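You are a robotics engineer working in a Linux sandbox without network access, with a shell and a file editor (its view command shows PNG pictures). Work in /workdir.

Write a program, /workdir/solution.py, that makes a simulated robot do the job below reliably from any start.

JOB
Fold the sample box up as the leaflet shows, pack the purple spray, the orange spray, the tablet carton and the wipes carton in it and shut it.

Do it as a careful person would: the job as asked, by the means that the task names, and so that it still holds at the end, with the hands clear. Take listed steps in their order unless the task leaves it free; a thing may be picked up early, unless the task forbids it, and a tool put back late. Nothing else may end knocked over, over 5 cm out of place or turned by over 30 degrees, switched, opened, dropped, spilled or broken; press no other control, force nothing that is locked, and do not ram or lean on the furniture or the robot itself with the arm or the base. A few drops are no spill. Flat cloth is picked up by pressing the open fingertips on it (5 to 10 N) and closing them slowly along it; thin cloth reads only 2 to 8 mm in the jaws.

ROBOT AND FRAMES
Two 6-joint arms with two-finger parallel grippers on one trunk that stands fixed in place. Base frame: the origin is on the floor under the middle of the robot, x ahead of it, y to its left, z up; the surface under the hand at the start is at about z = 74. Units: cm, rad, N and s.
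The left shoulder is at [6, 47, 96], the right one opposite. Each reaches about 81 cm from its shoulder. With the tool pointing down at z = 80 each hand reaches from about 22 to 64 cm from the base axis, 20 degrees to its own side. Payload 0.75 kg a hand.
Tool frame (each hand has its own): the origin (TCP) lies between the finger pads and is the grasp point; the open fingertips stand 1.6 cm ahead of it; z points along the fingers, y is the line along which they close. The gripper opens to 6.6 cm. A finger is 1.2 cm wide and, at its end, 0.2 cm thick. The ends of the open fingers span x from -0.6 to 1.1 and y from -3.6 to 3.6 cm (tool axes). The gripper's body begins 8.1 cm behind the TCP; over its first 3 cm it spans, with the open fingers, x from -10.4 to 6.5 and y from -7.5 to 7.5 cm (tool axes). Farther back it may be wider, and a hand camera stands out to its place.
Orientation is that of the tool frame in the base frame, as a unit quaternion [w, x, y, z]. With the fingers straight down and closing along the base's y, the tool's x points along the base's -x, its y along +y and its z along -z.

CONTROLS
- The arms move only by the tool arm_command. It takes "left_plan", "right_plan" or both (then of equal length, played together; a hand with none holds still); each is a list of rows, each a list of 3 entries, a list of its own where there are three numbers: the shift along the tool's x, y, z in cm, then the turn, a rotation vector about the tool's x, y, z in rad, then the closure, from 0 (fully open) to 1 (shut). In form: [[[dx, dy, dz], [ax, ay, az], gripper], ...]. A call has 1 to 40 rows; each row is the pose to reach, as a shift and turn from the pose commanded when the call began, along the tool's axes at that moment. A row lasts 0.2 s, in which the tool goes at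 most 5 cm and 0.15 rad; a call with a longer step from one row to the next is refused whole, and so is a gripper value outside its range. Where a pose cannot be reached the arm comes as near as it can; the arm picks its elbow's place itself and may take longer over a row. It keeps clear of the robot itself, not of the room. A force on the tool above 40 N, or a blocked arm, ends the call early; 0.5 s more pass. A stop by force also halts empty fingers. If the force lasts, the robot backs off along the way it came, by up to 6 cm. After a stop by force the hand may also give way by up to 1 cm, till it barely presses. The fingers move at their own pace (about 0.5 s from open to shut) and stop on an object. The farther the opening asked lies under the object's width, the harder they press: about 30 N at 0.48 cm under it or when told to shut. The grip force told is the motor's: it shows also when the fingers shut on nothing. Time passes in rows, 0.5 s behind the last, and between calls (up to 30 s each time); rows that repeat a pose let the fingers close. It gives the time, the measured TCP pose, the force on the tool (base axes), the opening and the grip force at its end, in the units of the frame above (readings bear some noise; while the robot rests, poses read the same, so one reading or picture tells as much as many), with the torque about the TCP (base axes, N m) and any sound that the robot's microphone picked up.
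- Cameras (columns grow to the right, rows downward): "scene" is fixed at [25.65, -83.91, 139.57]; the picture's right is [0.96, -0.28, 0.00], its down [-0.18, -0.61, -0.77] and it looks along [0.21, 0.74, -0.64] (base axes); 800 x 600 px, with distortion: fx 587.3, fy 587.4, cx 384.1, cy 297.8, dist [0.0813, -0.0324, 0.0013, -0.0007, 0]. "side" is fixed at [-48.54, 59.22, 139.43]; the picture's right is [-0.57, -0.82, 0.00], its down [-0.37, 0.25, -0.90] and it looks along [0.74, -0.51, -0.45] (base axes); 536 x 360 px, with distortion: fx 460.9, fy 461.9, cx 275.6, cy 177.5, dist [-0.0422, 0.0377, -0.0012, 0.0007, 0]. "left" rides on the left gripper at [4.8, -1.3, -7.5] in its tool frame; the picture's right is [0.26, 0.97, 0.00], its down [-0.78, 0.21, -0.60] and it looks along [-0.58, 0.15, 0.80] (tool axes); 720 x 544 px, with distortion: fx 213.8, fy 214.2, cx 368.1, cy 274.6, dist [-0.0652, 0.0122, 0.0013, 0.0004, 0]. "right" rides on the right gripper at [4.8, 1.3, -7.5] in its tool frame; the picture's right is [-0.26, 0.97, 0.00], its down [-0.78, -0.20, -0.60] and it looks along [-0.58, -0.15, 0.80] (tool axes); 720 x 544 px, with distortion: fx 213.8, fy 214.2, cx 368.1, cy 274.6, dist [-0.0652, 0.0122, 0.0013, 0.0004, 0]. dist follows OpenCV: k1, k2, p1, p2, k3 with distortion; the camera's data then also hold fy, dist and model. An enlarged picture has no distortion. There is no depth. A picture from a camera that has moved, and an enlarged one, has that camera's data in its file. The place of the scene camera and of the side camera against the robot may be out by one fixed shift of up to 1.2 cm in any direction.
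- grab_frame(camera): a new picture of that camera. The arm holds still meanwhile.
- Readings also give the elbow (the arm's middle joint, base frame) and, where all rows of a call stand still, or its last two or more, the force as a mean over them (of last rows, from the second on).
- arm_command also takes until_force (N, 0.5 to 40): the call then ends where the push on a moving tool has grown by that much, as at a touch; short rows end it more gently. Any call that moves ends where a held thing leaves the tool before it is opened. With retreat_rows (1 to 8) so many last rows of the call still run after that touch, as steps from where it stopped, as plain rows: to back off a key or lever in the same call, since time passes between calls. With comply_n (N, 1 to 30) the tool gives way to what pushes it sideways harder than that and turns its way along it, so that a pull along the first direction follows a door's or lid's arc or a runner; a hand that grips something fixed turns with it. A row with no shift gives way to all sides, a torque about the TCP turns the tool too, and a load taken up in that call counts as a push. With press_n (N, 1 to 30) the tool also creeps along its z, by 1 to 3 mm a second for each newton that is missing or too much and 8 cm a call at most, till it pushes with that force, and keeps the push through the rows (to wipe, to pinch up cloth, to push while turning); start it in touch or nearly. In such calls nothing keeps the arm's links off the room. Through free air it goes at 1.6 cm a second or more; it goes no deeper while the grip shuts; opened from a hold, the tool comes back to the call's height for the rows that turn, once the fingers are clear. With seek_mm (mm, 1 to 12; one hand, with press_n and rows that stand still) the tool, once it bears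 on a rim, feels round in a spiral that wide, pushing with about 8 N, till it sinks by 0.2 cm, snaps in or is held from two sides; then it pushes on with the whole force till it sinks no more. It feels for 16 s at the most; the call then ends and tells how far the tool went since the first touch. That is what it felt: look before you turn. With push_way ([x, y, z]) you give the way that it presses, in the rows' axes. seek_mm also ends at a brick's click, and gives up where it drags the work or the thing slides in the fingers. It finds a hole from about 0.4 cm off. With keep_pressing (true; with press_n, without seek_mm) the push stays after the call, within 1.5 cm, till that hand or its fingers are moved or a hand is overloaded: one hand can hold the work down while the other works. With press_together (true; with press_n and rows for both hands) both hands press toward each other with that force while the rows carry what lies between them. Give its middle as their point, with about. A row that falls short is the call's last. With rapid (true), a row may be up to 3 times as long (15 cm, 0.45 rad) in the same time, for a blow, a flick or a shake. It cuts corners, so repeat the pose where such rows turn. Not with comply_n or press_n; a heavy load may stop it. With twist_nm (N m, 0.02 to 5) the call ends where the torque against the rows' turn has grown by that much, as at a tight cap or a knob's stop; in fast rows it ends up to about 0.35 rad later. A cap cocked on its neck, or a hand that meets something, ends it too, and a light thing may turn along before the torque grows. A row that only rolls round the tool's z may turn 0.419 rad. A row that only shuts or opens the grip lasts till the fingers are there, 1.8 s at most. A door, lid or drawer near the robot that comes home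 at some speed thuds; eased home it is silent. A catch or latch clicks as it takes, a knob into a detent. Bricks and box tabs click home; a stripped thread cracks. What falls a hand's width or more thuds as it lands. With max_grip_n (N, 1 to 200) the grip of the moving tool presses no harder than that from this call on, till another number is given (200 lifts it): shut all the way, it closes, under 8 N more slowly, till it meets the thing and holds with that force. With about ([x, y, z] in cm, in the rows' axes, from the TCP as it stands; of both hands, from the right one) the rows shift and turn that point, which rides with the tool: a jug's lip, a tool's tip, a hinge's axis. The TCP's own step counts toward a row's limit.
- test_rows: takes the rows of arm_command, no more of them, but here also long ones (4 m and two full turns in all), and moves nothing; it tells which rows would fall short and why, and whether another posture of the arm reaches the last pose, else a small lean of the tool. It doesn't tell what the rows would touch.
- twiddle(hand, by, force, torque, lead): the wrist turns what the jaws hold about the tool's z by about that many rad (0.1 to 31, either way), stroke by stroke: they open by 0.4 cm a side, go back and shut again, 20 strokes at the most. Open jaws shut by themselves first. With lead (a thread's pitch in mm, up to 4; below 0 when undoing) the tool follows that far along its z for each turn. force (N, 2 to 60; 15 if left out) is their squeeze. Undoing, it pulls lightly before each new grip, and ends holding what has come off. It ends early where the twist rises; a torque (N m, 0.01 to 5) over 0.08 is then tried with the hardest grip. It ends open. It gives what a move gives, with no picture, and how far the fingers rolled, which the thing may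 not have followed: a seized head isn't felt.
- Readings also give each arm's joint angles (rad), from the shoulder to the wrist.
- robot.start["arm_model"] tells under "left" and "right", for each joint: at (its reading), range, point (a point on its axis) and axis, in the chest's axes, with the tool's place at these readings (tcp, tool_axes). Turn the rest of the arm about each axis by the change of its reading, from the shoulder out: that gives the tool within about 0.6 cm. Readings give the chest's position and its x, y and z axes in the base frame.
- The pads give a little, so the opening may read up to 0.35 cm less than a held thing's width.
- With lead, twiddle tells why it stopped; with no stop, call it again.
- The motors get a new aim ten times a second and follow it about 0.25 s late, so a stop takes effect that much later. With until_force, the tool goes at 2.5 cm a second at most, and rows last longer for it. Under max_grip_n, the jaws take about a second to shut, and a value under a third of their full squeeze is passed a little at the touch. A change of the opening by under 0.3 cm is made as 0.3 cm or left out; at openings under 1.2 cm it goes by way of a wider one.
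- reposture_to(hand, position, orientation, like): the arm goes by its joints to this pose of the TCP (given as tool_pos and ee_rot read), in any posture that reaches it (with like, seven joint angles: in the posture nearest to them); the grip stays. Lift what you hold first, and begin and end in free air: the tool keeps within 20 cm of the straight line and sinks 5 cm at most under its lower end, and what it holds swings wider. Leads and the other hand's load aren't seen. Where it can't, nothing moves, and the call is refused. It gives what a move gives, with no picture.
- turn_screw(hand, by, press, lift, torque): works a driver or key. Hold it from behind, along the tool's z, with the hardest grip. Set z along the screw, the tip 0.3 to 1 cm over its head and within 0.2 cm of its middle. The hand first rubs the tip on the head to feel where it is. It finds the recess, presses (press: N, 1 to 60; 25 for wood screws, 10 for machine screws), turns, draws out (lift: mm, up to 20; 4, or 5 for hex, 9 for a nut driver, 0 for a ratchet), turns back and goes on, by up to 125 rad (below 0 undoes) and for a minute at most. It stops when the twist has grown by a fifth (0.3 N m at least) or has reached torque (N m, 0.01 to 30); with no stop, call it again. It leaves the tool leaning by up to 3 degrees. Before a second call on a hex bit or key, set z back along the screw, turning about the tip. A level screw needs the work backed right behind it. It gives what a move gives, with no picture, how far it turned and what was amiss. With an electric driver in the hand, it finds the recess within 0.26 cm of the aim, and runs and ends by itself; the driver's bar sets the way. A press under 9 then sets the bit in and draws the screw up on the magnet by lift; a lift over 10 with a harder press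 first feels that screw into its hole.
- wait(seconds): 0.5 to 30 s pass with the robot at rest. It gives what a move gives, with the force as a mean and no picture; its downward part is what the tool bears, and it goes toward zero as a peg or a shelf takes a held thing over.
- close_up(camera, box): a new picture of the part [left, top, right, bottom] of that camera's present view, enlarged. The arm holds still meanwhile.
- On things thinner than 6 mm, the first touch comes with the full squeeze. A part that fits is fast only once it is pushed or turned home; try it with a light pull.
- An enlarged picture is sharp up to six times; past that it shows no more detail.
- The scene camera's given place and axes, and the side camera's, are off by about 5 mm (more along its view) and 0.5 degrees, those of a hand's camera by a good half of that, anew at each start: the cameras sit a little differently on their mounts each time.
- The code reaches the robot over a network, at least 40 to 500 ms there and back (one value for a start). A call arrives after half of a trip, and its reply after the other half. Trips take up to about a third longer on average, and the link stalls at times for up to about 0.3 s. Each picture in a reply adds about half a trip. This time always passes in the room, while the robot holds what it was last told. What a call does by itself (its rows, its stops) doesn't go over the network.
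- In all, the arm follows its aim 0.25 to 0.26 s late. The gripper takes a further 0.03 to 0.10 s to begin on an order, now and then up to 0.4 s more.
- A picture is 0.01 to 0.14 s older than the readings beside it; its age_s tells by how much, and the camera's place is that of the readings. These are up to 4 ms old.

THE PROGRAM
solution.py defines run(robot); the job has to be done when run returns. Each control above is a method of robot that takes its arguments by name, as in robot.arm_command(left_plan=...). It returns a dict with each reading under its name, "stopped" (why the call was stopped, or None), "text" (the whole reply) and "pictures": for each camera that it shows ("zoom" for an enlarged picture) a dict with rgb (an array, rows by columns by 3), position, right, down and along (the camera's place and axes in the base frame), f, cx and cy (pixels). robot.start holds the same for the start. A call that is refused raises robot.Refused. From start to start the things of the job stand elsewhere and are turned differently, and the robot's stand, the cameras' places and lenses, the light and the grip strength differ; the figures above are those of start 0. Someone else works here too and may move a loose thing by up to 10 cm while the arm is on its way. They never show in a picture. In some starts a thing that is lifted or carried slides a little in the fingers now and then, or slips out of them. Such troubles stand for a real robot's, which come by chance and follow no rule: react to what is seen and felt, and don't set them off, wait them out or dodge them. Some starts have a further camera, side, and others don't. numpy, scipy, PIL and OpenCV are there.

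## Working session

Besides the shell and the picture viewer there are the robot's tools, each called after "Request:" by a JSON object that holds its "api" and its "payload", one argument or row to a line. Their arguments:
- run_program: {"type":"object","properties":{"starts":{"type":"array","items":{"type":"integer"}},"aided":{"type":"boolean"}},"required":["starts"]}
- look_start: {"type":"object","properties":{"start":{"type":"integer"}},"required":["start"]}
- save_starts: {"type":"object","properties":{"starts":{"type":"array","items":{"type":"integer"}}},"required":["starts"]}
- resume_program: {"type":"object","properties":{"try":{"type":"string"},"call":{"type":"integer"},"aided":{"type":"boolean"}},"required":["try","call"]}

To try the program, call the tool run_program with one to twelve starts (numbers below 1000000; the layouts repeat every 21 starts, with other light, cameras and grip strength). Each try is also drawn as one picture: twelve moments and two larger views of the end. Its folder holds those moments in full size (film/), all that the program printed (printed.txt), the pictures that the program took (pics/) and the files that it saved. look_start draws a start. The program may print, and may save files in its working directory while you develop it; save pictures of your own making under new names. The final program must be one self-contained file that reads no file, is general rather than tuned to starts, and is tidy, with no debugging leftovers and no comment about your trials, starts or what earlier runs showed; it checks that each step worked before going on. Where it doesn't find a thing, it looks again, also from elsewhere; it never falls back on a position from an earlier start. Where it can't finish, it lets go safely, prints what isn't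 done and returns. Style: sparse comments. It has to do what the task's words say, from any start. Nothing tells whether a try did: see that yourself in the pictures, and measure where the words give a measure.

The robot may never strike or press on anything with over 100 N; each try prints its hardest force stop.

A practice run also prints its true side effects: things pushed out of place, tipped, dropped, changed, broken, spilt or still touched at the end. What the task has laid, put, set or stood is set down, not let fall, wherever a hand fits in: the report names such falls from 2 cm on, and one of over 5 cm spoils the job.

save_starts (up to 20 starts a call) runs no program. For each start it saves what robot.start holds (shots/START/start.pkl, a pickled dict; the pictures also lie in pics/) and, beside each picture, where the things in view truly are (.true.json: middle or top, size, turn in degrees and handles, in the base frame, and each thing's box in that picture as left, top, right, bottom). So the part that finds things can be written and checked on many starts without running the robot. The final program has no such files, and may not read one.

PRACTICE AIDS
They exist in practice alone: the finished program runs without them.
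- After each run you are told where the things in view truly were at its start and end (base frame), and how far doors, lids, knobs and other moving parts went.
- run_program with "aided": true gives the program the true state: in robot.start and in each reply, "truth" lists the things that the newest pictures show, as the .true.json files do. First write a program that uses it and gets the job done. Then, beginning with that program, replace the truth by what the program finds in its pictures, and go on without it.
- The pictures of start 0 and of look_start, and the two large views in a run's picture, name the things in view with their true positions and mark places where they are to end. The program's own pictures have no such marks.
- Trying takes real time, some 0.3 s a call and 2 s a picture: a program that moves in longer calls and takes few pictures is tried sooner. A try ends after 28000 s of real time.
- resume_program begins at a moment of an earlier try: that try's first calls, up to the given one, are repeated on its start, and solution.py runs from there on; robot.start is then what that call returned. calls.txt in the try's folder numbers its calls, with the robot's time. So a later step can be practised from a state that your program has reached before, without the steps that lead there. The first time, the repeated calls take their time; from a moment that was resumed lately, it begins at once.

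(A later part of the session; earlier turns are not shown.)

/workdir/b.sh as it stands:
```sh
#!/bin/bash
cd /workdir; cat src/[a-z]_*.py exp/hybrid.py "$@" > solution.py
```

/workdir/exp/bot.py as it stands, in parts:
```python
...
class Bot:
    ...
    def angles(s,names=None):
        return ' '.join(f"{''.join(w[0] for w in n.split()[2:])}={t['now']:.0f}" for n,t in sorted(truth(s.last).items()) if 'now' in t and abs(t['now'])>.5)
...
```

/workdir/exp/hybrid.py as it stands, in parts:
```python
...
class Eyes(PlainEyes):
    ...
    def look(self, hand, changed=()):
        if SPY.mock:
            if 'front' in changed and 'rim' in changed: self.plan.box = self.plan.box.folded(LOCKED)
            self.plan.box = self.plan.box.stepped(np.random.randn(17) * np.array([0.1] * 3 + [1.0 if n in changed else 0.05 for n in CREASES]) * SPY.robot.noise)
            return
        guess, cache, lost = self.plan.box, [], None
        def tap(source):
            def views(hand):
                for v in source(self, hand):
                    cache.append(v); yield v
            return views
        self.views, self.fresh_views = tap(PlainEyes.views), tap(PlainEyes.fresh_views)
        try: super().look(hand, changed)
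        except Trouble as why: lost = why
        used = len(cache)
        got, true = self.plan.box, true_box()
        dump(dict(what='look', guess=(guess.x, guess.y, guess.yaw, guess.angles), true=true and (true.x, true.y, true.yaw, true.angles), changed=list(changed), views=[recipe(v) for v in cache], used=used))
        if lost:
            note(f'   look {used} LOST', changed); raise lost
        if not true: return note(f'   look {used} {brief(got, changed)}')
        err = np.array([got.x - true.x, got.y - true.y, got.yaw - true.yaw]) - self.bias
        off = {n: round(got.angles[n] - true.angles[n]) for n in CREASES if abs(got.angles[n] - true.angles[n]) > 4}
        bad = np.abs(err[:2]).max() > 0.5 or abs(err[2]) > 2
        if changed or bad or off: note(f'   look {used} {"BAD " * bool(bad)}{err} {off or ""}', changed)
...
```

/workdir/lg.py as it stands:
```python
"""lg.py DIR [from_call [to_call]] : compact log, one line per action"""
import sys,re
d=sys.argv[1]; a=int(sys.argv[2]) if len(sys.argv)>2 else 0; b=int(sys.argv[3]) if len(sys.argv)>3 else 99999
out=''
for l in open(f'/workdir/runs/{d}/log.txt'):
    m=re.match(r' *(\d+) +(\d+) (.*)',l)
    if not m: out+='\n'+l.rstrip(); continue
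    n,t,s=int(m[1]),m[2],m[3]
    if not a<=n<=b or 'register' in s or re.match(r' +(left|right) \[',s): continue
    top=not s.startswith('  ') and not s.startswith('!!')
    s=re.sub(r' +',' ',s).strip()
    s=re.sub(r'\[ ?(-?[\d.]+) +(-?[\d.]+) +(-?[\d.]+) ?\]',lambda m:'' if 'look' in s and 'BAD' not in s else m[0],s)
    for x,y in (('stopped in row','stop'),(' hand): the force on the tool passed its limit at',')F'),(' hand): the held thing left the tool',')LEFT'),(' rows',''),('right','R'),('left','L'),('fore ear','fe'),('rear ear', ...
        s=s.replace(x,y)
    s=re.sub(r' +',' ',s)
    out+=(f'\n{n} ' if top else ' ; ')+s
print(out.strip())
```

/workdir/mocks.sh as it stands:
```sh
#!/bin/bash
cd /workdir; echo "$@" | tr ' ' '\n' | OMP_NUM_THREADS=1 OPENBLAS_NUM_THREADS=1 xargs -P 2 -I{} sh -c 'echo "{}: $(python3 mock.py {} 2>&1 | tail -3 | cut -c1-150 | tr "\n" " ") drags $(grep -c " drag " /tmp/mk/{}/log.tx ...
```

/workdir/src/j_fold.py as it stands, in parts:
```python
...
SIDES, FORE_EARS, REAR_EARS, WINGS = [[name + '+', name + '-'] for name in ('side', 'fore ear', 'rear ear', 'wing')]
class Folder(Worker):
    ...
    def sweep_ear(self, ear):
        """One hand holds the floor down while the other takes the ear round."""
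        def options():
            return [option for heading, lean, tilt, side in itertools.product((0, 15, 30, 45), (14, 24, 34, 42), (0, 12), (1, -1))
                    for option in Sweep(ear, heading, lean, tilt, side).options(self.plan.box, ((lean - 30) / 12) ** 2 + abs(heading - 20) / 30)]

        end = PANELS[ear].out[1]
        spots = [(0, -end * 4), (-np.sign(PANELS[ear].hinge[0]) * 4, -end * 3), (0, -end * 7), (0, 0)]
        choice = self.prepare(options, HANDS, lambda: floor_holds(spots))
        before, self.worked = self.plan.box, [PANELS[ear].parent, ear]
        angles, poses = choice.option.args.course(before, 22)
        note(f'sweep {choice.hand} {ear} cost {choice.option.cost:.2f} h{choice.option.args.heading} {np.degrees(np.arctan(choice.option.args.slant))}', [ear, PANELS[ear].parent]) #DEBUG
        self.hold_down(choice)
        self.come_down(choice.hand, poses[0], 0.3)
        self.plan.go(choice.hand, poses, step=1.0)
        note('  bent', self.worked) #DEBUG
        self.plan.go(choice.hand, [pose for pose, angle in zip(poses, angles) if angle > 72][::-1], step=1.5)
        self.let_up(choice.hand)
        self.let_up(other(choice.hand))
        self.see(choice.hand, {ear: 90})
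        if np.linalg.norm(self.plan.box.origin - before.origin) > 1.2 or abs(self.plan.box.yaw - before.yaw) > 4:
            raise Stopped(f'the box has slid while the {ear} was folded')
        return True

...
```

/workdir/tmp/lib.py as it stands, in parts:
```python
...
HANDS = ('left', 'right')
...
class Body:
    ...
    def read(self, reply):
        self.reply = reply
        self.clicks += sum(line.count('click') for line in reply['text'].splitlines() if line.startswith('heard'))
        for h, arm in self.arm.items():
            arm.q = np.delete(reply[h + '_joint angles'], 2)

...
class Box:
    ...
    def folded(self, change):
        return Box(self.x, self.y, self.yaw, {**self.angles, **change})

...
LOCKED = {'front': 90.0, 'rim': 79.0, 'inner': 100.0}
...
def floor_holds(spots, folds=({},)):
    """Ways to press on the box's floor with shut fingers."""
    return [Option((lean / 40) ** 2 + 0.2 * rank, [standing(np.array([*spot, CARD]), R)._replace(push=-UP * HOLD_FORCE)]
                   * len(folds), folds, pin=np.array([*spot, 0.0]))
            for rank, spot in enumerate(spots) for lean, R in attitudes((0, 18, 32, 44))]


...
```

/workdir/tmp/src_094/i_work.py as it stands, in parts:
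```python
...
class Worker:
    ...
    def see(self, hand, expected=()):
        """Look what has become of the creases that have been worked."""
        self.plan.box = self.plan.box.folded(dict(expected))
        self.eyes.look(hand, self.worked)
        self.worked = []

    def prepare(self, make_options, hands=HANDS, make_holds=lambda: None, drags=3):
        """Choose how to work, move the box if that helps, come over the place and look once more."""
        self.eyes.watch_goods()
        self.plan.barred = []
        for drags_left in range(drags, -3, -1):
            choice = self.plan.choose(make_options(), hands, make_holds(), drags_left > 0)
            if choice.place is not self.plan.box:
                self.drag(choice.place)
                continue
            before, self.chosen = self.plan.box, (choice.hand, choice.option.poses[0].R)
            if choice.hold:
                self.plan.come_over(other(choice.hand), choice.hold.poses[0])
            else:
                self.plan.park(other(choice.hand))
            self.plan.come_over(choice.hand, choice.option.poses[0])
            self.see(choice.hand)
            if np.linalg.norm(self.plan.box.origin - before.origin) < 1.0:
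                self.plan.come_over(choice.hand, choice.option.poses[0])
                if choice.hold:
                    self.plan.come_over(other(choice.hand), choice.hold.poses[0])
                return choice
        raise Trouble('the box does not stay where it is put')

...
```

```bash
cd /workdir; python3 - <<'EOF'
def sub(path, old, new):
    s = open(path).read(); assert s.count(old) == 1, (path, old, s.count(old)); open(path, 'w').write(s.replace(old, new))
sub('src/i_work.py', '''    def prepare(self, make_options, hands=HANDS, make_holds=lambda: None, drags=3):
        """Choose how to work, move the box if that helps, come over the place and look once more."""''',
'''    def prepare(self, make_options, hands=HANDS, make_holds=lambda: None, unsure=()):
        """Choose how to work, move the box if that helps, come over the place and look once more, also at the creases unsure."""''')
sub('src/i_work.py', 'range(drags, -3, -1)', 'range(3, -3, -1)')
sub('src/i_work.py', '''            self.see(choice.hand)
            if np.linalg.norm(self.plan.box.origin - before.origin) < 1.0:
''', '''            self.worked = list(unsure)
            self.see(choice.hand)
            if (np.linalg.norm(self.plan.box.origin - before.origin) < 1.0
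                    and all(abs(self.plan.box.angles[name] - before.angles[name]) < 8 for name in unsure)):
''')
sub('src/j_fold.py', "choice = self.prepare(options, HANDS, lambda: floor_holds(spots))", "choice = self.prepare(options, HANDS, lambda: floor_holds(spots), [ear])")
sub('exp/hybrid.py', "            if 'front' in changed and 'rim' in changed: self.plan.box = self.plan.box.folded(LOCKED)\n",
"""            if 'front' in changed and 'rim' in changed and self.plan.box.angles['front'] > 45:
                self.rolls = getattr(self, 'rolls', 0) + 1
                if self.rolls > 1: self.plan.box = self.plan.box.folded(LOCKED)
            if len(changed) == 3 and changed[0] in SIDES and abs(self.plan.box.angles[changed[1]]) < 5: self.plan.box = self.plan.box.folded({n: np.random.uniform(-42, -15) for n in changed[1:]})
""")
EOF
./b.sh; (time ./mocks.sh 0 1 2 3 4 5 6 7 8 9 10 11 12 13 14 15 16 17 18 19) 2>&1 | cut -c1-150; grep -h "sweep\|roll " /tmp/mk/{3,6,13}/log.txt | cut -c1-100
```

```text
0: the box is folded, packed and shut mock ok 1382.1999999999982 543  drags 4 puts 4 !! 1
1: the box is folded, packed and shut mock ok 1490.3999999999996 590  drags 9 puts 4 !! 1
2: the box is folded, packed and shut mock ok 1411.1999999999991 555  drags 5 puts 4 !! 1
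3: the box is folded, packed and shut mock ok 1507.1999999999991 588  drags 8 puts 4 !! 1
4: the box is folded, packed and shut mock ok 1433.1999999999991 571  drags 6 puts 4 !! 1
5: the box is folded, packed and shut mock ok 1542.1999999999996 609  drags 7 puts 5 !! 1
6: the box is folded, packed and shut mock ok 1528.5999999999992 607  drags 7 puts 5 !! 1
7: the box is folded, packed and shut mock ok 1406.1999999999987 551  drags 4 puts 4 !! 1
8: the box is folded, packed and shut mock ok 1430.3999999999994 563  drags 6 puts 4 !! 1
9: the box is folded, packed and shut mock ok 1372.1999999999994 544  drags 2 puts 4 !! 1
10: the box is folded, packed and shut mock ok 1439.3999999999999 561  drags 5 puts 4 !! 1
12: the box is folded, packed and shut mock ok 1389.5999999999985 554  drags 5 puts 4 !! 1
11: the box is folded, packed and shut mock ok 1546.5999999999992 609  drags 10 puts 4 !! 1
13: the box is folded, packed and shut mock ok 1485.9999999999995 578  drags 5 puts 4 !! 1
14: the box is folded, packed and shut mock ok 1526.9999999999995 596  drags 5 puts 5 !! 1
16: the box is folded, packed and shut mock ok 1435.0000000000002 562  drags 5 puts 4 !! 1
15: the box is folded, packed and shut mock ok 1431.8000000000004 568  drags 6 puts 4 !! 1
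17: the box is folded, packed and shut mock ok 1390.5999999999997 548  drags 4 puts 4 !! 1
18: the box is folded, packed and shut mock ok 1463.9999999999993 573  drags 6 puts 4 !! 1
19: the box is folded, packed and shut mock ok 1400.7999999999993 554  drags 5 puts 4 !! 1

real	5m2.414s
user	8m35.138s
sys	0m1.533s
 342  531 sweep left fore ear+ cost 0.28 h15 [12. 34.] | (44.8,-18.3,2) side+=0 fore ear+=-0
 385  596 sweep left fore ear- cost 0.92 h0 [12. 24.] | (44.8,-18.3,2) side-=0 fore ear-=-0
 413  636 sweep right rear ear+ cost 0.28 h15 [12. 34.] | (44.8,-18.3,2) side+=0 rear ear+=0
 441  671 sweep right rear ear- cost 0.44 h30 [ 0. 34.] | (44.8,-18.3,2) side-=0 rear ear-=0
 523  789 roll left -42
 592  877 roll left 0
 348  528 sweep left fore ear+ cost 0.28 h15 [12. 34.] | (47.9,-7.4,15) side+=0 fore ear+=-0
 378  570 sweep left fore ear- cost 0.58 h30 [ 0. 24.] | (47.9,-7.4,15) side-=0 fore ear-=-0
 406  610 sweep right rear ear+ cost 0.28 h15 [ 0. 34.] | (47.9,-7.4,15) side+=0 rear ear+=0
 436  652 sweep right rear ear- cost 0.28 h15 [ 0. 34.] | (47.9,-7.4,15) side-=0 rear ear-=0
 534  790 roll left -34
 589  853 roll left -34
 310  477 sweep left fore ear+ cost 0.42 h15 [12. 24.] | (43.4,-9.1,-27) side+=0 fore ear+=0
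 353  541 sweep left fore ear- cost 0.28 h15 [ 0. 34.] | (43.4,-9.1,-27) side-=0 fore ear-=-0
 384  587 sweep right rear ear+ cost 0.42 h15 [12. 24.] | (43.4,-9.1,-27) side+=0 rear ear+=0
 434  670 sweep right rear ear- cost 0.28 h15 [ 0. 34.] | (43.4,-9.1,-27) side-=0 rear ear-=0
 518  795 roll left -42
 570  850 roll left -42
```

Request:
{"api": "run_program", "payload": {
  "starts": [34,37,24,32,21,26,28,30],
  "aided": true
}}

```text
start 34: the program ran to its end; ended at 1584 s after 1487 calls; force stops 0; side effects: none; picture: runs/095_start34/film.png
truly, at the start (base frame, cm): sample box middle [43.4, -9.1, 74.1], turned 153.0 degrees; purple spray middle [37.7, 17.5, 76.1], turned 176.0 degrees; sample box inside top [43.4, -9.2, 74.3], turned 153.0 degrees; orange spray middle [31.3, 18.0, 76.1], turned 176.0 degrees; tablet carton middle [47.1, 15.8, 75.1], turned -169.0 degrees; wipes carton middle [61.3, 20.8, 75.0], turned -108.0 degrees; bottle rest middle [34.5, 17.8, 74.6], turned 176.0 degrees; sample box right side middle [32.6, -3.7, 74.1], turned to 0.0 degrees (shut 90.0, open 0.0); sample box right back ear middle [28.0, -13.1, 74.1], turned to 0.0 degrees (shut 90.0, open 0.0); sample box right front ear middle [37.5, 5.9, 74.1], turned to -0.0 degrees (shut 90.0, open 0.0); sample box back wall middle [38.7, -18.6, 74.1], turned to -0.0 degrees (shut 90.0, open 0.0); sample box right lid wing middle [24.2, -22.9, 74.1], turned to 0.0 degrees (shut 90.0, open 0.0); sample box inner wall middle [50.6, 5.2, 74.1], turned to 0.0 degrees (shut 90.0, open 0.0); sample box wall top middle [49.4, 2.8, 74.1], turned to -0.0 degrees (shut 90.0, open 0.0); sample box front wall middle [48.2, 0.4, 74.1], turned to -0.0 degrees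 (shut 90.0, open 0.0); sample box lid middle [34.2, -27.5, 74.1], turned to 0.0 degrees (shut 90.0, open 0.0)
truly, at the end (base frame, cm): sample box middle [30.3, -0.2, 74.1], turned -179.0 degrees; purple spray middle [29.7, -5.8, 75.9], turned 92.0 degrees; sample box inside top [30.3, -0.4, 74.3], turned -179.0 degrees; orange spray middle [28.5, -2.2, 75.8], turned -89.0 degrees; tablet carton middle [26.5, 2.3, 75.4], turned -89.0 degrees; wipes carton middle [33.9, 2.6, 75.3], turned 179.0 degrees; bottle rest middle [33.1, 18.2, 74.6], turned 172.0 degrees; sample box wall top middle [30.2, 7.6, 79.0], turned to 80.3 degrees (shut 90.0, open 0.0); sample box right back ear middle [23.5, -8.2, 76.6], turned to 89.4 degrees (shut 90.0, open 0.0); sample box back wall middle [30.5, -8.5, 76.6], turned to 87.5 degrees (shut 90.0, open 0.0); sample box front wall middle [30.1, 7.9, 76.6], turned to 89.5 degrees (shut 90.0, open 0.0); sample box inner wall middle [30.2, 7.2, 76.7], turned to 98.7 degrees (shut 90.0, open 0.0); sample box lid flap middle [30.2, 6.8, 76.6], turned to 85.6 degrees (shut 90.0, open 0.0); sample box left back ear middle [37.4, -7.9, 76.6], turned to 89.4 degrees (shut 90.0, open 0.0); sample box lid middle [30.3, -1.0, 78.7], turned to 94.1 degrees (shut 90.0, open 0.0); sample box right lid wing middle [21.1, -0.9, 76.9], turned to 89.2 degrees (shut 90.0, open 0.0)
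truly, parts that move: sample box right side turns from 90 (shut) to 0 (open) degrees: 0 at the start, 0 to 161.6 on the way, 89.6 at the end; sample box right back ear turns from 90 (shut) to 0 (open) degrees: 0 at the start, -78.9 to 172 on the way, 89.4 at the end; sample box right front ear turns from 90 (shut) to 0 (open) degrees: -0 at the start, -78.9 to 165.1 on the way, 89.6 at the end; sample box back wall turns from 90 (shut) to 0 (open) degrees: -0 at the start, -0.5 to 90.5 on the way, 87.5 at the end; sample box right lid wing turns from 90 (shut) to 0 (open) degrees: 0 at the start, 0 to 164.5 on the way, 89.2 at the end; sample box inner wall turns from 90 (shut) to 0 (open) degrees: 0 at the start, 0 to 109.8 on the way, 98.7 at the end; sample box wall top turns from 90 (shut) to 0 (open) degrees: -0 at the start, -0 to 97.6 on the way, 80.3 at the end; sample box front wall turns from 90 (shut) to 0 (open) degrees: -0 at the start, -1.1 to 90.6 on the way, 89.5 at the end
the box is folded, packed and shut

start 37: the program ran to its end; ended at 1964 s after 1669 calls; force stops 1, the hardest at 40 N; side effects: sample rest was pushed out of place; picture: runs/095_start37/film.png
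truly, at the start (base frame, cm): sample box middle [41.3, -4.1, 74.2], turned 176.0 degrees; purple spray middle [40.2, 25.5, 76.1], turned -78.0 degrees; sample box inside top [41.3, -4.3, 74.3], turned 176.0 degrees; orange spray middle [41.4, 19.3, 76.1], turned -78.0 degrees; tablet carton middle [54.9, 23.1, 75.1], turned -90.0 degrees; wipes carton middle [62.2, 25.3, 75.0], turned 104.0 degrees; sample box right side middle [29.2, -3.4, 74.2], turned to -0.0 degrees (shut 90.0, open 0.0); bottle rest middle [40.8, 22.4, 74.6], turned -78.0 degrees; sample box right back ear middle [28.6, -13.9, 74.2], turned to 0.0 degrees (shut 90.0, open 0.0); sample box right front ear middle [29.9, 7.3, 74.1], turned to -0.0 degrees (shut 90.0, open 0.0); sample box inner wall middle [42.3, 11.9, 74.1], turned to 0.0 degrees (shut 90.0, open 0.0); sample box back wall middle [40.6, -14.7, 74.1], turned to -0.0 degrees (shut 90.0, open 0.0); sample box front wall middle [41.9, 6.4, 74.1], turned to -0.0 degrees (shut 90.0, open 0.0); sample box wall top middle [42.1, 9.2, 74.1], turned to 0.0 degrees (shut 90.0, open 0.0); sample box right lid wing middle [29.0, -24.3, 74.1], turned to 0.0 degrees (shut 90.0, open 0.0); sample box lid middle [40.0, -24.7, 74.1], turned to 0.0 degrees (shut 90.0, open 0.0)
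truly, at the end (base frame, cm): sample box middle [38.9, 15.7, 74.2], turned 177.0 degrees; purple spray middle [38.6, 9.3, 75.9], turned 89.0 degrees; sample box inside top [38.8, 15.6, 74.3], turned 177.0 degrees; orange spray middle [37.8, 12.3, 75.9], turned -92.0 degrees; tablet carton middle [43.2, 17.8, 75.4], turned -94.0 degrees; wipes carton middle [35.4, 18.8, 75.3], turned -93.0 degrees; sample box right front ear middle [32.4, 24.1, 76.7], turned to 85.4 degrees (shut 90.0, open 0.0); sample box inner wall middle [39.3, 26.0, 78.6], turned to 61.7 degrees (shut 90.0, open 0.0); sample box wall top middle [39.4, 28.0, 77.0], turned to 55.4 degrees (shut 90.0, open 0.0); sample box front wall middle [39.3, 26.0, 75.4], turned to 31.1 degrees (shut 90.0, open 0.0); sample box right side middle [29.1, 16.2, 76.6], turned to 87.9 degrees (shut 90.0, open 0.0); bottle rest middle [42.5, 31.2, 74.6], turned -93.0 degrees; sample box left front ear middle [46.1, 23.2, 76.7], turned to 90.4 degrees (shut 90.0, open 0.0); sample box lid flap middle [37.7, -8.3, 88.0], turned to 62.7 degrees (shut 90.0, open 0.0); sample box right back ear middle [31.4, 8.1, 76.6], turned to 87.0 degrees (shut 90.0, open 0.0); sample box left side middle [48.6, 15.3, 76.6], turned to 87.2 degrees (shut 90.0, open 0.0)
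truly, parts that move: sample box right side turns from 90 (shut) to 0 (open) degrees: -0 at the start, -0 to 161.4 on the way, 87.9 at the end; sample box right back ear turns from 90 (shut) to 0 (open) degrees: 0 at the start, -78.9 to 167.6 on the way, 87 at the end; sample box right front ear turns from 90 (shut) to 0 (open) degrees: -0 at the start, -78.9 to 164.4 on the way, 85.4 at the end; sample box inner wall turns from 90 (shut) to 0 (open) degrees: 0 at the start, 0 to 106.1 on the way, 61.7 at the end; sample box back wall turns from 90 (shut) to 0 (open) degrees: -0 at the start, -0.6 to 88 on the way, 36.4 at the end; sample box front wall turns from 90 (shut) to 0 (open) degrees: -0 at the start, -3.3 to 90.6 on the way, 31.1 at the end; sample box wall top turns from 90 (shut) to 0 (open) degrees: 0 at the start, 0 to 97.2 on the way, 55.4 at the end; sample box right lid wing turns from 90 (shut) to 0 (open) degrees: 0 at the start, 0 to 166.2 on the way, 88.5 at the end
the box cannot be made out; not done: shutting it

start 24: the program ran to its end; ended at 2097 s after 1776 calls; force stops 4, the hardest at 40 N; side effects: none; picture: runs/095_start24/film.png
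truly, at the start (base frame, cm): sample box middle [44.8, -18.3, 74.1], turned -178.0 degrees; purple spray middle [40.4, 10.6, 76.1], turned 85.0 degrees; sample box inside top [44.8, -18.4, 74.3], turned -178.0 degrees; orange spray middle [41.0, 17.0, 76.1], turned 85.0 degrees; tablet carton middle [56.7, 2.7, 75.1], turned 110.0 degrees; wipes carton middle [61.8, 14.6, 75.0], turned -139.0 degrees; sample box right side middle [32.7, -18.6, 74.1], turned to 0.0 degrees (shut 90.0, open 0.0); sample box front wall middle [44.5, -7.7, 74.1], turned to -0.0 degrees (shut 90.0, open 0.0); sample box right front ear middle [32.4, -7.9, 74.1], turned to -0.0 degrees (shut 90.0, open 0.0); sample box wall top middle [44.4, -5.0, 74.1], turned to -0.0 degrees (shut 90.0, open 0.0); sample box back wall middle [45.1, -28.8, 74.1], turned to -0.0 degrees (shut 90.0, open 0.0); sample box right back ear middle [33.0, -29.1, 74.1], turned to 0.0 degrees (shut 90.0, open 0.0); sample box inner wall middle [44.3, -2.3, 74.1], turned to 0.0 degrees (shut 90.0, open 0.0); sample box left side middle [56.8, -17.9, 74.1], turned to 0.0 degrees (shut 90.0, open 0.0); sample box left front ear middle [56.5, -7.2, 74.1], turned to -0.0 degrees (shut 90.0, open 0.0); sample box left back ear middle [57.1, -28.4, 74.1], turned to 0.0 degrees (shut 90.0, open 0.0)
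truly, at the end (base frame, cm): sample box middle [31.2, -4.6, 74.1], turned 180.0 degrees; purple spray middle [31.1, -10.7, 75.8], turned 90.0 degrees; sample box inside top [31.2, -4.7, 74.3], turned 180.0 degrees; orange spray middle [28.5, -7.3, 75.9], turned -95.0 degrees; tablet carton middle [35.2, -2.5, 75.4], turned 180.0 degrees; wipes carton middle [27.1, -2.1, 75.3], turned 179.0 degrees; sample box back wall middle [31.1, -12.8, 76.6], turned to 87.4 degrees (shut 90.0, open 0.0); sample box right back ear middle [24.2, -12.4, 76.5], turned to 89.4 degrees (shut 90.0, open 0.0); sample box left back ear middle [38.1, -12.4, 76.5], turned to 89.4 degrees (shut 90.0, open 0.0); bottle rest middle [40.8, 14.2, 74.6], turned 85.0 degrees; sample box lid middle [31.2, -5.3, 78.8], turned to 93.8 degrees (shut 90.0, open 0.0); sample box right lid wing middle [22.0, -5.0, 76.9], turned to 91.0 degrees (shut 90.0, open 0.0); sample box wall top middle [31.2, 3.3, 79.0], turned to 80.8 degrees (shut 90.0, open 0.0); sample box right side middle [21.5, -4.5, 76.6], turned to 90.0 degrees (shut 90.0, open 0.0); sample box front wall middle [31.2, 3.6, 76.6], turned to 89.5 degrees (shut 90.0, open 0.0); sample box right front ear middle [24.5, 3.3, 76.6], turned to 89.6 degrees (shut 90.0, open 0.0)
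truly, parts that move: sample box right side turns from 90 (shut) to 0 (open) degrees: 0 at the start, 0 to 160.9 on the way, 90 at the end; sample box front wall turns from 90 (shut) to 0 (open) degrees: -0 at the start, -2.3 to 90.6 on the way, 89.5 at the end; sample box right front ear turns from 90 (shut) to 0 (open) degrees: -0 at the start, -78.3 to 163.7 on the way, 89.6 at the end; sample box wall top turns from 90 (shut) to 0 (open) degrees: -0 at the start, -0 to 98 on the way, 80.8 at the end; sample box back wall turns from 90 (shut) to 0 (open) degrees: -0 at the start, -0.6 to 90.5 on the way, 87.4 at the end; sample box right back ear turns from 90 (shut) to 0 (open) degrees: 0 at the start, -78.3 to 172 on the way, 89.4 at the end; sample box inner wall turns from 90 (shut) to 0 (open) degrees: 0 at the start, 0 to 109.4 on the way, 98.2 at the end; sample box left side turns from 90 (shut) to 0 (open) degrees: 0 at the start, 0 to 161.5 on the way, 89.9 at the end
the box is folded, packed and shut

start 32: the program ran to its end; ended at 1830 s after 1215 calls; force stops 1, the hardest at 40 N; side effects: sample purple on the floor; sample purple was dropped, not set down; picture: runs/095_start32/film.png
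truly, at the start (base frame, cm): sample box middle [46.0, -11.4, 74.1], turned -154.0 degrees; purple spray middle [35.3, 20.0, 76.1], turned -87.0 degrees; sample box inside top [46.1, -11.5, 74.3], turned -154.0 degrees; orange spray middle [35.6, 13.6, 76.1], turned -87.0 degrees; tablet carton middle [48.8, 21.5, 75.1], turned 118.0 degrees; wipes carton middle [57.4, 19.8, 75.0], turned 63.0 degrees; sample box right front ear middle [30.5, -6.9, 74.1], turned to -0.0 degrees (shut 90.0, open 0.0); sample box front wall middle [41.4, -1.8, 74.1], turned to -0.0 degrees (shut 90.0, open 0.0); sample box wall top middle [40.2, 0.6, 74.1], turned to -0.0 degrees (shut 90.0, open 0.0); bottle rest middle [35.4, 16.8, 74.6], turned -87.0 degrees; sample box right side middle [35.1, -16.6, 74.1], turned to 0.0 degrees (shut 90.0, open 0.0); sample box inner wall middle [39.1, 3.1, 74.1], turned to 0.0 degrees (shut 90.0, open 0.0); sample box right back ear middle [39.6, -26.1, 74.1], turned to 0.0 degrees (shut 90.0, open 0.0); sample box left front ear middle [52.2, 3.5, 74.1], turned to -0.0 degrees (shut 90.0, open 0.0); sample box back wall middle [50.5, -20.9, 74.1], turned to -0.0 degrees (shut 90.0, open 0.0); sample box left side middle [56.9, -6.2, 74.1], turned to 0.0 degrees (shut 90.0, open 0.0)
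truly, at the end (base frame, cm): sample box middle [31.7, -1.2, 74.1], turned 169.0 degrees; sample box inside top [31.6, -1.4, 74.3], turned 169.0 degrees; orange spray middle [35.7, 13.6, 76.1], turned -87.0 degrees; tablet carton middle [48.8, 21.5, 75.1], turned 118.0 degrees; wipes carton middle [57.4, 19.8, 75.0], turned 63.0 degrees; sample box lid flap middle [26.5, -27.2, 84.7], turned to 61.4 degrees (shut 90.0, open 0.0); sample box lid middle [27.9, -20.3, 79.5], turned to -1.0 degrees (shut 90.0, open 0.0); sample box left lid wing middle [37.1, -21.6, 81.3], turned to 87.6 degrees (shut 90.0, open 0.0); sample box right lid wing middle [18.9, -18.0, 81.3], turned to 87.5 degrees (shut 90.0, open 0.0); bottle rest middle [35.5, 16.8, 74.6], turned -87.0 degrees; sample box back wall middle [29.7, -11.4, 75.2], turned to 26.0 degrees (shut 90.0, open 0.0); sample box left back ear middle [37.0, -10.2, 76.6], turned to 92.0 degrees (shut 90.0, open 0.0); sample box right back ear middle [23.4, -7.5, 76.5], turned to 92.5 degrees (shut 90.0, open 0.0); sample box right front ear middle [26.6, 7.8, 76.5], turned to 89.6 degrees (shut 90.0, open 0.0); sample box wall top middle [33.2, 6.5, 79.0], turned to 79.7 degrees (shut 90.0, open 0.0); sample box front wall middle [33.2, 6.8, 76.6], turned to 89.5 degrees (shut 90.0, open 0.0)
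truly, parts that move: sample box right front ear turns from 90 (shut) to 0 (open) degrees: -0 at the start, -77.4 to 170.9 on the way, 89.6 at the end; sample box front wall turns from 90 (shut) to 0 (open) degrees: -0 at the start, -5.3 to 90.7 on the way, 89.5 at the end; sample box wall top turns from 90 (shut) to 0 (open) degrees: -0 at the start, -0.6 to 97.5 on the way, 79.7 at the end; sample box right side turns from 90 (shut) to 0 (open) degrees: 0 at the start, 0 to 160.7 on the way, 91 at the end; sample box inner wall turns from 90 (shut) to 0 (open) degrees: 0 at the start, 0 to 110.7 on the way, 99.3 at the end; sample box right back ear turns from 90 (shut) to 0 (open) degrees: 0 at the start, -77.4 to 172 on the way, 92.5 at the end; sample box left front ear turns from 90 (shut) to 0 (open) degrees: -0 at the start, -78.2 to 171 on the way, 89.6 at the end; sample box back wall turns from 90 (shut) to 0 (open) degrees: -0 at the start, -1.2 to 26.1 on the way, 26 at the end
the purple spray is not to be seen; not done: packing it, shutting it

start 21: the program ran to its end; ended at 1437 s after 1205 calls; force stops 1, the hardest at 40 N; side effects: none; picture: runs/095_start21/film.png
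truly, at the start (base frame, cm): sample box middle [43.4, -14.5, 74.1], turned 165.0 degrees; purple spray middle [31.5, 19.7, 76.1], turned -25.0 degrees; sample box inside top [43.3, -14.6, 74.3], turned 165.0 degrees; orange spray middle [37.3, 17.0, 76.1], turned -25.0 degrees; tablet carton middle [66.2, 16.3, 75.1], turned 137.0 degrees; wipes carton middle [54.1, 18.5, 75.0], turned 91.0 degrees; bottle rest middle [34.3, 18.3, 74.6], turned -25.0 degrees; sample box right side middle [31.7, -11.3, 74.1], turned to 0.0 degrees (shut 90.0, open 0.0); sample box back wall middle [40.6, -24.7, 74.1], turned to -0.0 degrees (shut 90.0, open 0.0); sample box right back ear middle [29.0, -21.4, 74.1], turned to 0.0 degrees (shut 90.0, open 0.0); sample box front wall middle [46.2, -4.3, 74.1], turned to -0.0 degrees (shut 90.0, open 0.0); sample box right front ear middle [34.6, -0.9, 74.1], turned to -0.0 degrees (shut 90.0, open 0.0); sample box left side middle [55.0, -17.6, 74.1], turned to 0.0 degrees (shut 90.0, open 0.0); sample box wall top middle [46.9, -1.6, 74.1], turned to -0.0 degrees (shut 90.0, open 0.0); sample box left back ear middle [52.2, -27.8, 74.1], turned to 0.0 degrees (shut 90.0, open 0.0); sample box lid middle [37.9, -34.4, 74.1], turned to 0.0 degrees (shut 90.0, open 0.0)
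truly, at the end (base frame, cm): sample box middle [37.6, -11.1, 74.2], turned -180.0 degrees; purple spray middle [31.5, 19.7, 76.1], turned -25.0 degrees; sample box inside top [37.6, -11.2, 74.3], turned -180.0 degrees; orange spray middle [37.3, 17.0, 76.1], turned -25.0 degrees; tablet carton middle [66.2, 16.3, 75.1], turned 137.0 degrees; wipes carton middle [54.1, 18.5, 75.0], turned 91.0 degrees; sample box right lid wing middle [26.7, -32.1, 74.2], turned to 0.0 degrees (shut 90.0, open 0.0); sample box lid middle [37.7, -31.7, 74.2], turned to -0.0 degrees (shut 90.0, open 0.0); sample box lid flap middle [37.8, -41.3, 74.2], turned to 0.1 degrees (shut 90.0, open 0.0); sample box right back ear middle [30.7, -19.0, 76.5], turned to 89.4 degrees (shut 90.0, open 0.0); sample box back wall middle [37.7, -21.6, 74.2], turned to 0.0 degrees (shut 90.0, open 0.0); bottle rest middle [34.3, 18.3, 74.6], turned -25.0 degrees; sample box right side middle [27.9, -11.1, 76.6], turned to 90.2 degrees (shut 90.0, open 0.0); sample box left back ear middle [44.6, -18.9, 76.6], turned to 88.4 degrees (shut 90.0, open 0.0); sample box left lid wing middle [48.8, -31.9, 74.2], turned to 0.4 degrees (shut 90.0, open 0.0); sample box right front ear middle [30.8, -3.3, 76.5], turned to 89.4 degrees (shut 90.0, open 0.0)
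truly, parts that move: sample box right side turns from 90 (shut) to 0 (open) degrees: 0 at the start, 0 to 160.9 on the way, 90.2 at the end; sample box back wall turns from 90 (shut) to 0 (open) degrees: -0 at the start, -0.2 to 0.2 on the way, 0 at the end; sample box right back ear turns from 90 (shut) to 0 (open) degrees: 0 at the start, -78.1 to 172 on the way, 89.4 at the end; sample box front wall turns from 90 (shut) to 0 (open) degrees: -0 at the start, -1.8 to 90.6 on the way, 51.1 at the end; sample box right front ear turns from 90 (shut) to 0 (open) degrees: -0 at the start, -78.1 to 172 on the way, 89.4 at the end; sample box left side turns from 90 (shut) to 0 (open) degrees: 0 at the start, 0 to 160.9 on the way, 89.7 at the end; sample box wall top turns from 90 (shut) to 0 (open) degrees: -0 at the start, -0 to 97.8 on the way, 55.2 at the end; sample box left back ear turns from 90 (shut) to 0 (open) degrees: 0 at the start, -77.9 to 171.6 on the way, 88.4 at the end
the front wall does not lock; not done: folding it, packing it, shutting it

start 26: the program ran to its end; ended at 721 s after 619 calls; force stops 0; side effects: none; picture: runs/095_start26/film.png
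truly, at the start (base frame, cm): sample box middle [46.2, -2.8, 74.1], turned -158.0 degrees; purple spray middle [41.0, 25.5, 76.1], turned -8.0 degrees; sample box inside top [46.3, -3.0, 74.3], turned -158.0 degrees; orange spray middle [47.3, 24.6, 76.1], turned -8.0 degrees; tablet carton middle [70.6, 25.1, 75.1], turned -24.0 degrees; wipes carton middle [60.8, 16.8, 75.0], turned -103.0 degrees; sample box right side middle [35.0, -7.4, 74.1], turned to 0.0 degrees (shut 90.0, open 0.0); sample box right front ear middle [31.0, 2.5, 74.1], turned to -0.0 degrees (shut 90.0, open 0.0); sample box front wall middle [42.2, 6.9, 74.1], turned to -0.0 degrees (shut 90.0, open 0.0); sample box right back ear middle [39.1, -17.1, 74.1], turned to 0.0 degrees (shut 90.0, open 0.0); sample box wall top middle [41.2, 9.5, 74.1], turned to -0.0 degrees (shut 90.0, open 0.0); sample box inner wall middle [40.1, 12.0, 74.1], turned to 0.0 degrees (shut 90.0, open 0.0); sample box back wall middle [50.2, -12.6, 74.1], turned to -0.0 degrees (shut 90.0, open 0.0); bottle rest middle [44.1, 25.0, 74.6], turned -8.0 degrees; sample box left side middle [57.4, 1.7, 74.1], turned to 0.0 degrees (shut 90.0, open 0.0); sample box right lid wing middle [43.9, -26.4, 74.1], turned to 0.0 degrees (shut 90.0, open 0.0)
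truly, at the end (base frame, cm): sample box middle [34.8, -9.3, 74.2], turned -135.0 degrees; purple spray middle [41.0, 25.5, 76.1], turned -8.0 degrees; sample box inside top [34.9, -9.4, 74.3], turned -135.0 degrees; orange spray middle [47.3, 24.6, 76.1], turned -8.0 degrees; tablet carton middle [70.6, 25.1, 75.1], turned -24.0 degrees; wipes carton middle [60.8, 16.8, 75.0], turned -103.0 degrees; sample box right back ear middle [33.8, -25.2, 74.2], turned to 0.0 degrees (shut 90.0, open 0.0); sample box right lid wing middle [42.0, -31.8, 74.2], turned to 0.0 degrees (shut 90.0, open 0.0); sample box right side middle [26.3, -17.9, 74.2], turned to 0.0 degrees (shut 90.0, open 0.0); bottle rest middle [44.1, 25.0, 74.6], turned -8.0 degrees; sample box back wall middle [42.3, -16.7, 74.2], turned to -0.0 degrees (shut 90.0, open 0.0); sample box lid middle [49.5, -23.7, 74.1], turned to 0.0 degrees (shut 90.0, open 0.0); sample box right front ear middle [18.7, -10.3, 74.2], turned to -0.0 degrees (shut 90.0, open 0.0); sample box left front ear middle [35.6, 6.9, 74.3], turned to 0.0 degrees (shut 90.0, open 0.0); sample box lid flap middle [56.3, -30.5, 74.1], turned to 0.0 degrees (shut 90.0, open 0.0); sample box front wall middle [27.2, -1.9, 74.2], turned to 0.0 degrees (shut 90.0, open 0.0)
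truly, parts that move: sample box right side turns from 90 (shut) to 0 (open) degrees: 0 at the start, 0 to 0 on the way, 0 at the end; sample box right front ear turns from 90 (shut) to 0 (open) degrees: -0 at the start, -0 to -0 on the way, -0 at the end; sample box front wall turns from 90 (shut) to 0 (open) degrees: -0 at the start, -0 to 0.1 on the way, 0 at the end; sample box right back ear turns from 90 (shut) to 0 (open) degrees: 0 at the start, 0 to 0 on the way, 0 at the end; sample box wall top turns from 90 (shut) to 0 (open) degrees: -0 at the start, -0 to -0 on the way, -0 at the end; sample box inner wall turns from 90 (shut) to 0 (open) degrees: 0 at the start, 0 to 0 on the way, -0 at the end; sample box back wall turns from 90 (shut) to 0 (open) degrees: -0 at the start, -0 to -0 on the way, -0 at the end; sample box left side turns from 90 (shut) to 0 (open) degrees: 0 at the start, 0 to 2.9 on the way, 2.9 at the end
the side+ does not stay up; not done: folding it, packing it, shutting it

start 28: the program ran to its end; ended at 1998 s after 1568 calls; force stops 2, the hardest at 40 N; side effects: none; picture: runs/095_start28/film.png
truly, at the start (base frame, cm): sample box middle [42.3, -9.8, 74.1], turned -173.0 degrees; purple spray middle [33.7, 25.1, 76.1], turned -65.0 degrees; sample box inside top [42.3, -9.9, 74.3], turned -173.0 degrees; orange spray middle [36.3, 19.2, 76.1], turned -65.0 degrees; tablet carton middle [48.7, 27.0, 75.1], turned -71.0 degrees; wipes carton middle [53.9, 17.4, 75.0], turned -116.0 degrees; sample box right front ear middle [29.1, -0.5, 74.1], turned to -0.0 degrees (shut 90.0, open 0.0); sample box right side middle [30.3, -11.2, 74.1], turned to 0.0 degrees (shut 90.0, open 0.0); bottle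 rest middle [34.9, 22.1, 74.6], turned -65.0 degrees; sample box front wall middle [41.1, 0.7, 74.1], turned to -0.0 degrees (shut 90.0, open 0.0); sample box wall top middle [40.8, 3.5, 74.1], turned to -0.0 degrees (shut 90.0, open 0.0); sample box right back ear middle [31.6, -21.6, 74.1], turned to 0.0 degrees (shut 90.0, open 0.0); sample box inner wall middle [40.5, 6.1, 74.1], turned to 0.0 degrees (shut 90.0, open 0.0); sample box back wall middle [43.5, -20.3, 74.1], turned to -0.0 degrees (shut 90.0, open 0.0); sample box left front ear middle [53.0, 2.3, 74.1], turned to -0.0 degrees (shut 90.0, open 0.0); sample box left side middle [54.3, -8.4, 74.1], turned to 0.0 degrees (shut 90.0, open 0.0)
truly, at the end (base frame, cm): sample box middle [31.6, -0.3, 74.1], turned 169.0 degrees; purple spray middle [30.4, -6.0, 75.9], turned 78.0 degrees; sample box inside top [31.6, -0.5, 74.3], turned 169.0 degrees; orange spray middle [29.5, -1.5, 75.8], turned -103.0 degrees; tablet carton middle [28.6, 3.4, 75.4], turned -102.0 degrees; wipes carton middle [36.0, 1.8, 75.3], turned -101.0 degrees; bottle rest middle [34.7, 22.6, 74.6], turned -66.0 degrees; sample box wall top middle [33.1, 7.4, 79.0], turned to 79.7 degrees (shut 90.0, open 0.0); sample box back wall middle [30.1, -8.4, 76.6], turned to 87.4 degrees (shut 90.0, open 0.0); sample box front wall middle [33.2, 7.7, 76.6], turned to 89.5 degrees (shut 90.0, open 0.0); sample box left back ear middle [36.9, -9.3, 76.5], turned to 89.5 degrees (shut 90.0, open 0.0); sample box right back ear middle [23.3, -6.7, 76.5], turned to 89.4 degrees (shut 90.0, open 0.0); sample box inner wall middle [33.0, 7.0, 76.7], turned to 99.3 degrees (shut 90.0, open 0.0); sample box lid flap middle [32.9, 6.6, 76.6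], turned to 85.9 degrees (shut 90.0, open 0.0); folded teal t-shirt middle [47.7, -62.0, 76.9], turned -89.0 degrees; folded teal t-shirt middle [47.2, -61.8, 74.9], turned -91.0 degrees
truly, parts that move: sample box right front ear turns from 90 (shut) to 0 (open) degrees: -0 at the start, -78.9 to 171.9 on the way, 89.6 at the end; sample box right side turns from 90 (shut) to 0 (open) degrees: 0 at the start, 0 to 161.6 on the way, 90.2 at the end; sample box front wall turns from 90 (shut) to 0 (open) degrees: -0 at the start, -1.8 to 90.6 on the way, 89.5 at the end; sample box wall top turns from 90 (shut) to 0 (open) degrees: -0 at the start, -0 to 98 on the way, 79.7 at the end; sample box right back ear turns from 90 (shut) to 0 (open) degrees: 0 at the start, -78.9 to 172 on the way, 89.4 at the end; sample box inner wall turns from 90 (shut) to 0 (open) degrees: 0 at the start, 0 to 110 on the way, 99.3 at the end; sample box back wall turns from 90 (shut) to 0 (open) degrees: -0 at the start, -1 to 90.5 on the way, 87.4 at the end; sample box left front ear turns from 90 (shut) to 0 (open) degrees: -0 at the start, -78.9 to 172 on the way, 89.6 at the end
the box is folded, packed and shut

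start 30: the program ran to its end; ended at 1811 s after 1421 calls; force stops 2, the hardest at 40 N; side effects: none; picture: runs/095_start30/film.png
truly, at the start (base frame, cm): sample box middle [38.3, -8.9, 74.1], turned 176.0 degrees; purple spray middle [27.6, 26.2, 76.1], turned -92.0 degrees; sample box inside top [38.3, -9.1, 74.3], turned 176.0 degrees; orange spray middle [27.4, 19.8, 76.1], turned -92.0 degrees; tablet carton middle [50.3, 14.1, 75.1], turned 4.0 degrees; wipes carton middle [51.7, 25.2, 75.0], turned 37.0 degrees; sample box right side middle [26.3, -8.1, 74.1], turned to 0.0 degrees (shut 90.0, open 0.0); sample box front wall middle [39.0, 1.6, 74.1], turned to -0.0 degrees (shut 90.0, open 0.0); sample box back wall middle [37.6, -19.5, 74.1], turned to -0.0 degrees (shut 90.0, open 0.0); sample box right back ear middle [25.6, -18.6, 74.1], turned to 0.0 degrees (shut 90.0, open 0.0); sample box right front ear middle [27.0, 2.6, 74.1], turned to -0.0 degrees (shut 90.0, open 0.0); sample box wall top middle [39.2, 4.4, 74.1], turned to -0.0 degrees (shut 90.0, open 0.0); sample box left side middle [50.3, -9.7, 74.1], turned to 0.0 degrees (shut 90.0, open 0.0); sample box inner wall middle [39.4, 7.0, 74.1], turned to 0.0 degrees (shut 90.0, open 0.0); bottle rest middle [27.4, 23.0, 74.6], turned -92.0 degrees; sample box left back ear middle [49.6, -20.2, 74.1], turned to 0.0 degrees (shut 90.0, open 0.0)
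truly, at the end (base frame, cm): sample box middle [32.8, 0.8, 74.1], turned 168.0 degrees; purple spray middle [31.8, -4.6, 75.9], turned 77.0 degrees; orange spray middle [30.5, -1.6, 75.9], turned -102.0 degrees; tablet carton middle [29.7, 3.4, 75.4], turned 78.0 degrees; wipes carton middle [37.0, 3.0, 75.3], turned -102.0 degrees; bottle rest middle [27.5, 23.7, 74.6], turned -93.0 degrees; sample box right front ear middle [27.9, 9.9, 76.6], turned to 89.6 degrees (shut 90.0, open 0.0); sample box wall top middle [34.5, 8.5, 79.0], turned to 86.5 degrees (shut 90.0, open 0.0); sample box front wall middle [34.5, 8.8, 76.6], turned to 89.5 degrees (shut 90.0, open 0.0); sample box back wall middle [31.1, -7.2, 76.6], turned to 87.4 degrees (shut 90.0, open 0.0); sample box inner wall middle [34.4, 8.2, 76.6], turned to 94.0 degrees (shut 90.0, open 0.0); sample box lid flap middle [34.3, 7.8, 76.7], turned to 84.5 degrees (shut 90.0, open 0.0); sample box left back ear middle [37.9, -8.3, 76.5], turned to 89.4 degrees (shut 90.0, open 0.0); sample box right back ear middle [24.4, -5.4, 76.6], turned to 89.4 degrees (shut 90.0, open 0.0); folded teal t-shirt middle [42.7, -62.0, 76.9], turned -89.0 degrees; folded teal t-shirt middle [42.2, -61.8, 74.9], turned -91.0 degrees
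truly, parts that move: sample box right side turns from 90 (shut) to 0 (open) degrees: 0 at the start, 0 to 161.4 on the way, 89.8 at the end; sample box front wall turns from 90 (shut) to 0 (open) degrees: -0 at the start, -1.1 to 90.6 on the way, 89.5 at the end; sample box back wall turns from 90 (shut) to 0 (open) degrees: -0 at the start, -0.4 to 90.5 on the way, 87.4 at the end; sample box right back ear turns from 90 (shut) to 0 (open) degrees: 0 at the start, -78.9 to 168 on the way, 89.4 at the end; sample box right front ear turns from 90 (shut) to 0 (open) degrees: -0 at the start, -78.9 to 168 on the way, 89.6 at the end; sample box wall top turns from 90 (shut) to 0 (open) degrees: -0 at the start, -0 to 97.6 on the way, 86.5 at the end; sample box left side turns from 90 (shut) to 0 (open) degrees: 0 at the start, 0 to 161.3 on the way, 90.1 at the end; sample box inner wall turns from 90 (shut) to 0 (open) degrees: 0 at the start, 0 to 110.8 on the way, 94 at the end
the box is folded, packed and shut
```

```bash
cd /workdir
python3 lg.py 095_start26 | cut -c1-300; python3 lg.py 095_start21 640 | cut -c1-1100
```

```text
0 home (45.5,-3.4,22) (46.2,-2.8,22)
112 surveyed (46.0,-3.0,22) 22.01 edge 29.0 fixed ['scene','s'] n [13,13] misfit 0.72 (46.2,-2.8,22) ; m-0.10
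136 drag R to (36.0,-6.0,22) (38.8,-4.9,28) s+0 s-0
148 S L s+ (-5.5,-12,1) p43 k31 ; mL0.03 ; op 4.35(6.00) 0N (38.5,-5.0,29) s+0 ; lk2 (38.5,-5.0,29) s+0
172 S L s+ (-3,-24,1) p43 k28 ; mL-0.01 ; op 4.29(6.01) 0N (38.3,-5.1,30) s+0 ; lk2 (38.2,-5.0,30) s+0 ; m-0.01
209 drag R to (34.1,-5.1,30) (35.6,-5.1,32) s+0 s-0
219 S L s+ (-5.5,0,1) p43 k38 ; mL-0.07 ; op 4.44(5.99) 0N (35.2,-5.4,33) s+0 ; lk2 (35.2,-5.4,33) s+0
242 S L s+ (-5.5,-12,1) p43 k35 ; mL-0.03 ; op 4.52(6.00) 0N (34.9,-5.6,34) s+0 ; lk2 (34.9,-5.6,34) s+0 ; m-0.05
279 drag R to (38.7,-5.6,34) (38.5,-5.3,34) s+0 s-0
290 S L s+ (-3,-24,1) p43 k35 ; mL-0.03 ; op 4.67(6.00) 0N (38.2,-5.4,34) s+0 ; lk2 (38.1,-5.5,35) s+0
313 S L s+ (-5.5,-12,1) p43 k36 ; mL-0.02 ; op 4.41(6.00) 0N (37.9,-5.7,35) s+0 ; lk2 (37.8,-5.5,35) s+0
336 S L s+ (3,-34,1) p43 k37 ; mL-0.00 ; op 4.41(6.00) 0N (37.5,-5.7,36) s+0 ; lk2 (37.3,-5.7,36) s+0 ; m-0.07
373 drag R to (41.1,-5.7,36) (41.1,-5.1,35) s+0 s-0
384 S L s+ (-3,-24,1) p43 k33 ; mL-0.02 ; op 4.35(5.99) 0N (40.9,-5.2,36) s+0 ; lk2 (40.8,-5.2,36) s+0
407 S L s+ (-5.5,-12,1) p42 k37 ; mL-0.05 ; op 4.52(6.01) 0N (40.4,-5.5,37) s+0 ; lk2 (40.3,-5.4,37) s+0
430 S L s+ (0,-34,1) p43 k35 ; mL0.03 ; op 4.41(6.00) 0N (40.2,-5.6,38) s+0 ; lk2 (40.2,-5.6,38) s+0 ; m-0.11
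469 drag R to (41.9,-5.6,37) (41.4,-5.1,38) s+0 s-0
480 S L s+ (-5.5,-24,1) p43 k34 ; mL-0.01 ; op 4.38(6.00) 0N (41.2,-5.2,38) s+0 ; lk2 (41.1,-5.2,38) s+0
503 S L s+ (0,-34,1) p42 k36 ; mL0.00 ; op 4.41(6.01) 0N (40.9,-5.3,39) s+0 ; lk2 (40.8,-5.3,39) s+0
527 S L s+ (-5.5,-24,1) p43 k34 ; mL-0.04 ; op 4.58(5.99) 0N (40.8,-5.4,39) s+0 ; lk2 (40.7,-5.3,39) s+0 ; m-0.07
564 drag R to (34.5,-5.4,39) (36.5,-5.3,42) s+0 s-0 ; m-0.06
582 drag R to (34.3,-11.3,42) (35.1,-9.0,45) s+0 s-0
594 S L s+ (-5.5,-24,-1) p43 k35 ; mL-0.07 ; op 4.38(6.00) 0N (34.9,-9.3,45) s+3 ; lk2 (34.8,-9.3,45) s+3 ; !! the s+ does not stay up; not done: folding it,packing it,shutting it
646 straighten R s+ ; lk2 (41.5,-11.3,0) s+90 fe+90 re+89
665 straighten R s- ; lk2 (41.4,-11.2,0) s-92 fe-90 re-89
690 prise L + 8.0 0 ; down (41.1,-11.2,1) f3 rim1 i1 s+89 s-92 ; up (41.2,-11.2,1) f58 rim8 i7 s+89 s-92 fe+90 fe-90 ; lk3 (41.2,-11.2,1) f26 rim1 i1 s+89 s-91 fe+90 fe-90 ; lk2 (37.5,-11.1,1) s-89
737 drag R to (37.4,-11.1,1) (37.5,-11.1,1) s+89 s-89
752 roll L -42 ; m-0.11 ; op 0.29 0N (37.7,-11.2,0) f55 rim15 i14 s+89 s-89 fe+90 fe-90 ; op 4.72 0N (37.7,-11.2,0) f91 rim13 i10 s+89 s-89 fe+90 fe-90 ; op 6.06 1N (37.7,-11.2,0) f91 rim45 i13 s+89 s-89 fe+91 fe-91 ; op 4.78 1N (37.7,-11.2,0) f88 rim98 i16 s+90 s-90 fe+90 fe-90 ; op 4.1 2N (37.7,-11.2,0) f89 rim97 i62 s+90 s-90 fe+90 fe-90 ; op 2.86 4N (37.7,-11.1,0) f89 rim97 i62 s+90 s-90 fe+90 fe-90 ; op 2.0 17N (37.6,-10.9,0) f89 rim87 i77 s+90 s-90 fe+90 fe-90 ; seat op 1.78 clicks 0 (37.7,-10.9,0) f89 rim80 i88 ; seat op 1.78 clicks 0 (37.7,-10.9,0) f89 rim78 i89 ; seat op 1.86 clicks 0 (37.7,-10.9,0) f90 rim77 i90 ; seat op 1.94 clicks 0 (37.7,-10.9,0) f89 rim77 i91 ; lk4 {'rim': 7,'i': -7,'fe-': -20} (37.6,-11.1,0) f51 rim55 i54 s+90 s-90 fe+89 fe-89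 ; !! no hand can get there ; lk1 {'rim': 6,'i': -7,'fe-': -20} (37.6,-11.1,0) ; !! no hand can get there ; lk1 {'rim': 5,'i': -7,'fe-': -20} (37.6,-11.1,0) ; !! no hand can get there ; lk1 {'rim': 4,'i': -7,'fe-': -20} (37.6,-11.1,0) ; !! no hand can get there ; lk1 {'i': -6,'fe-': -20} (37.6,-11.1,0) ; !! no hand can get there 
```

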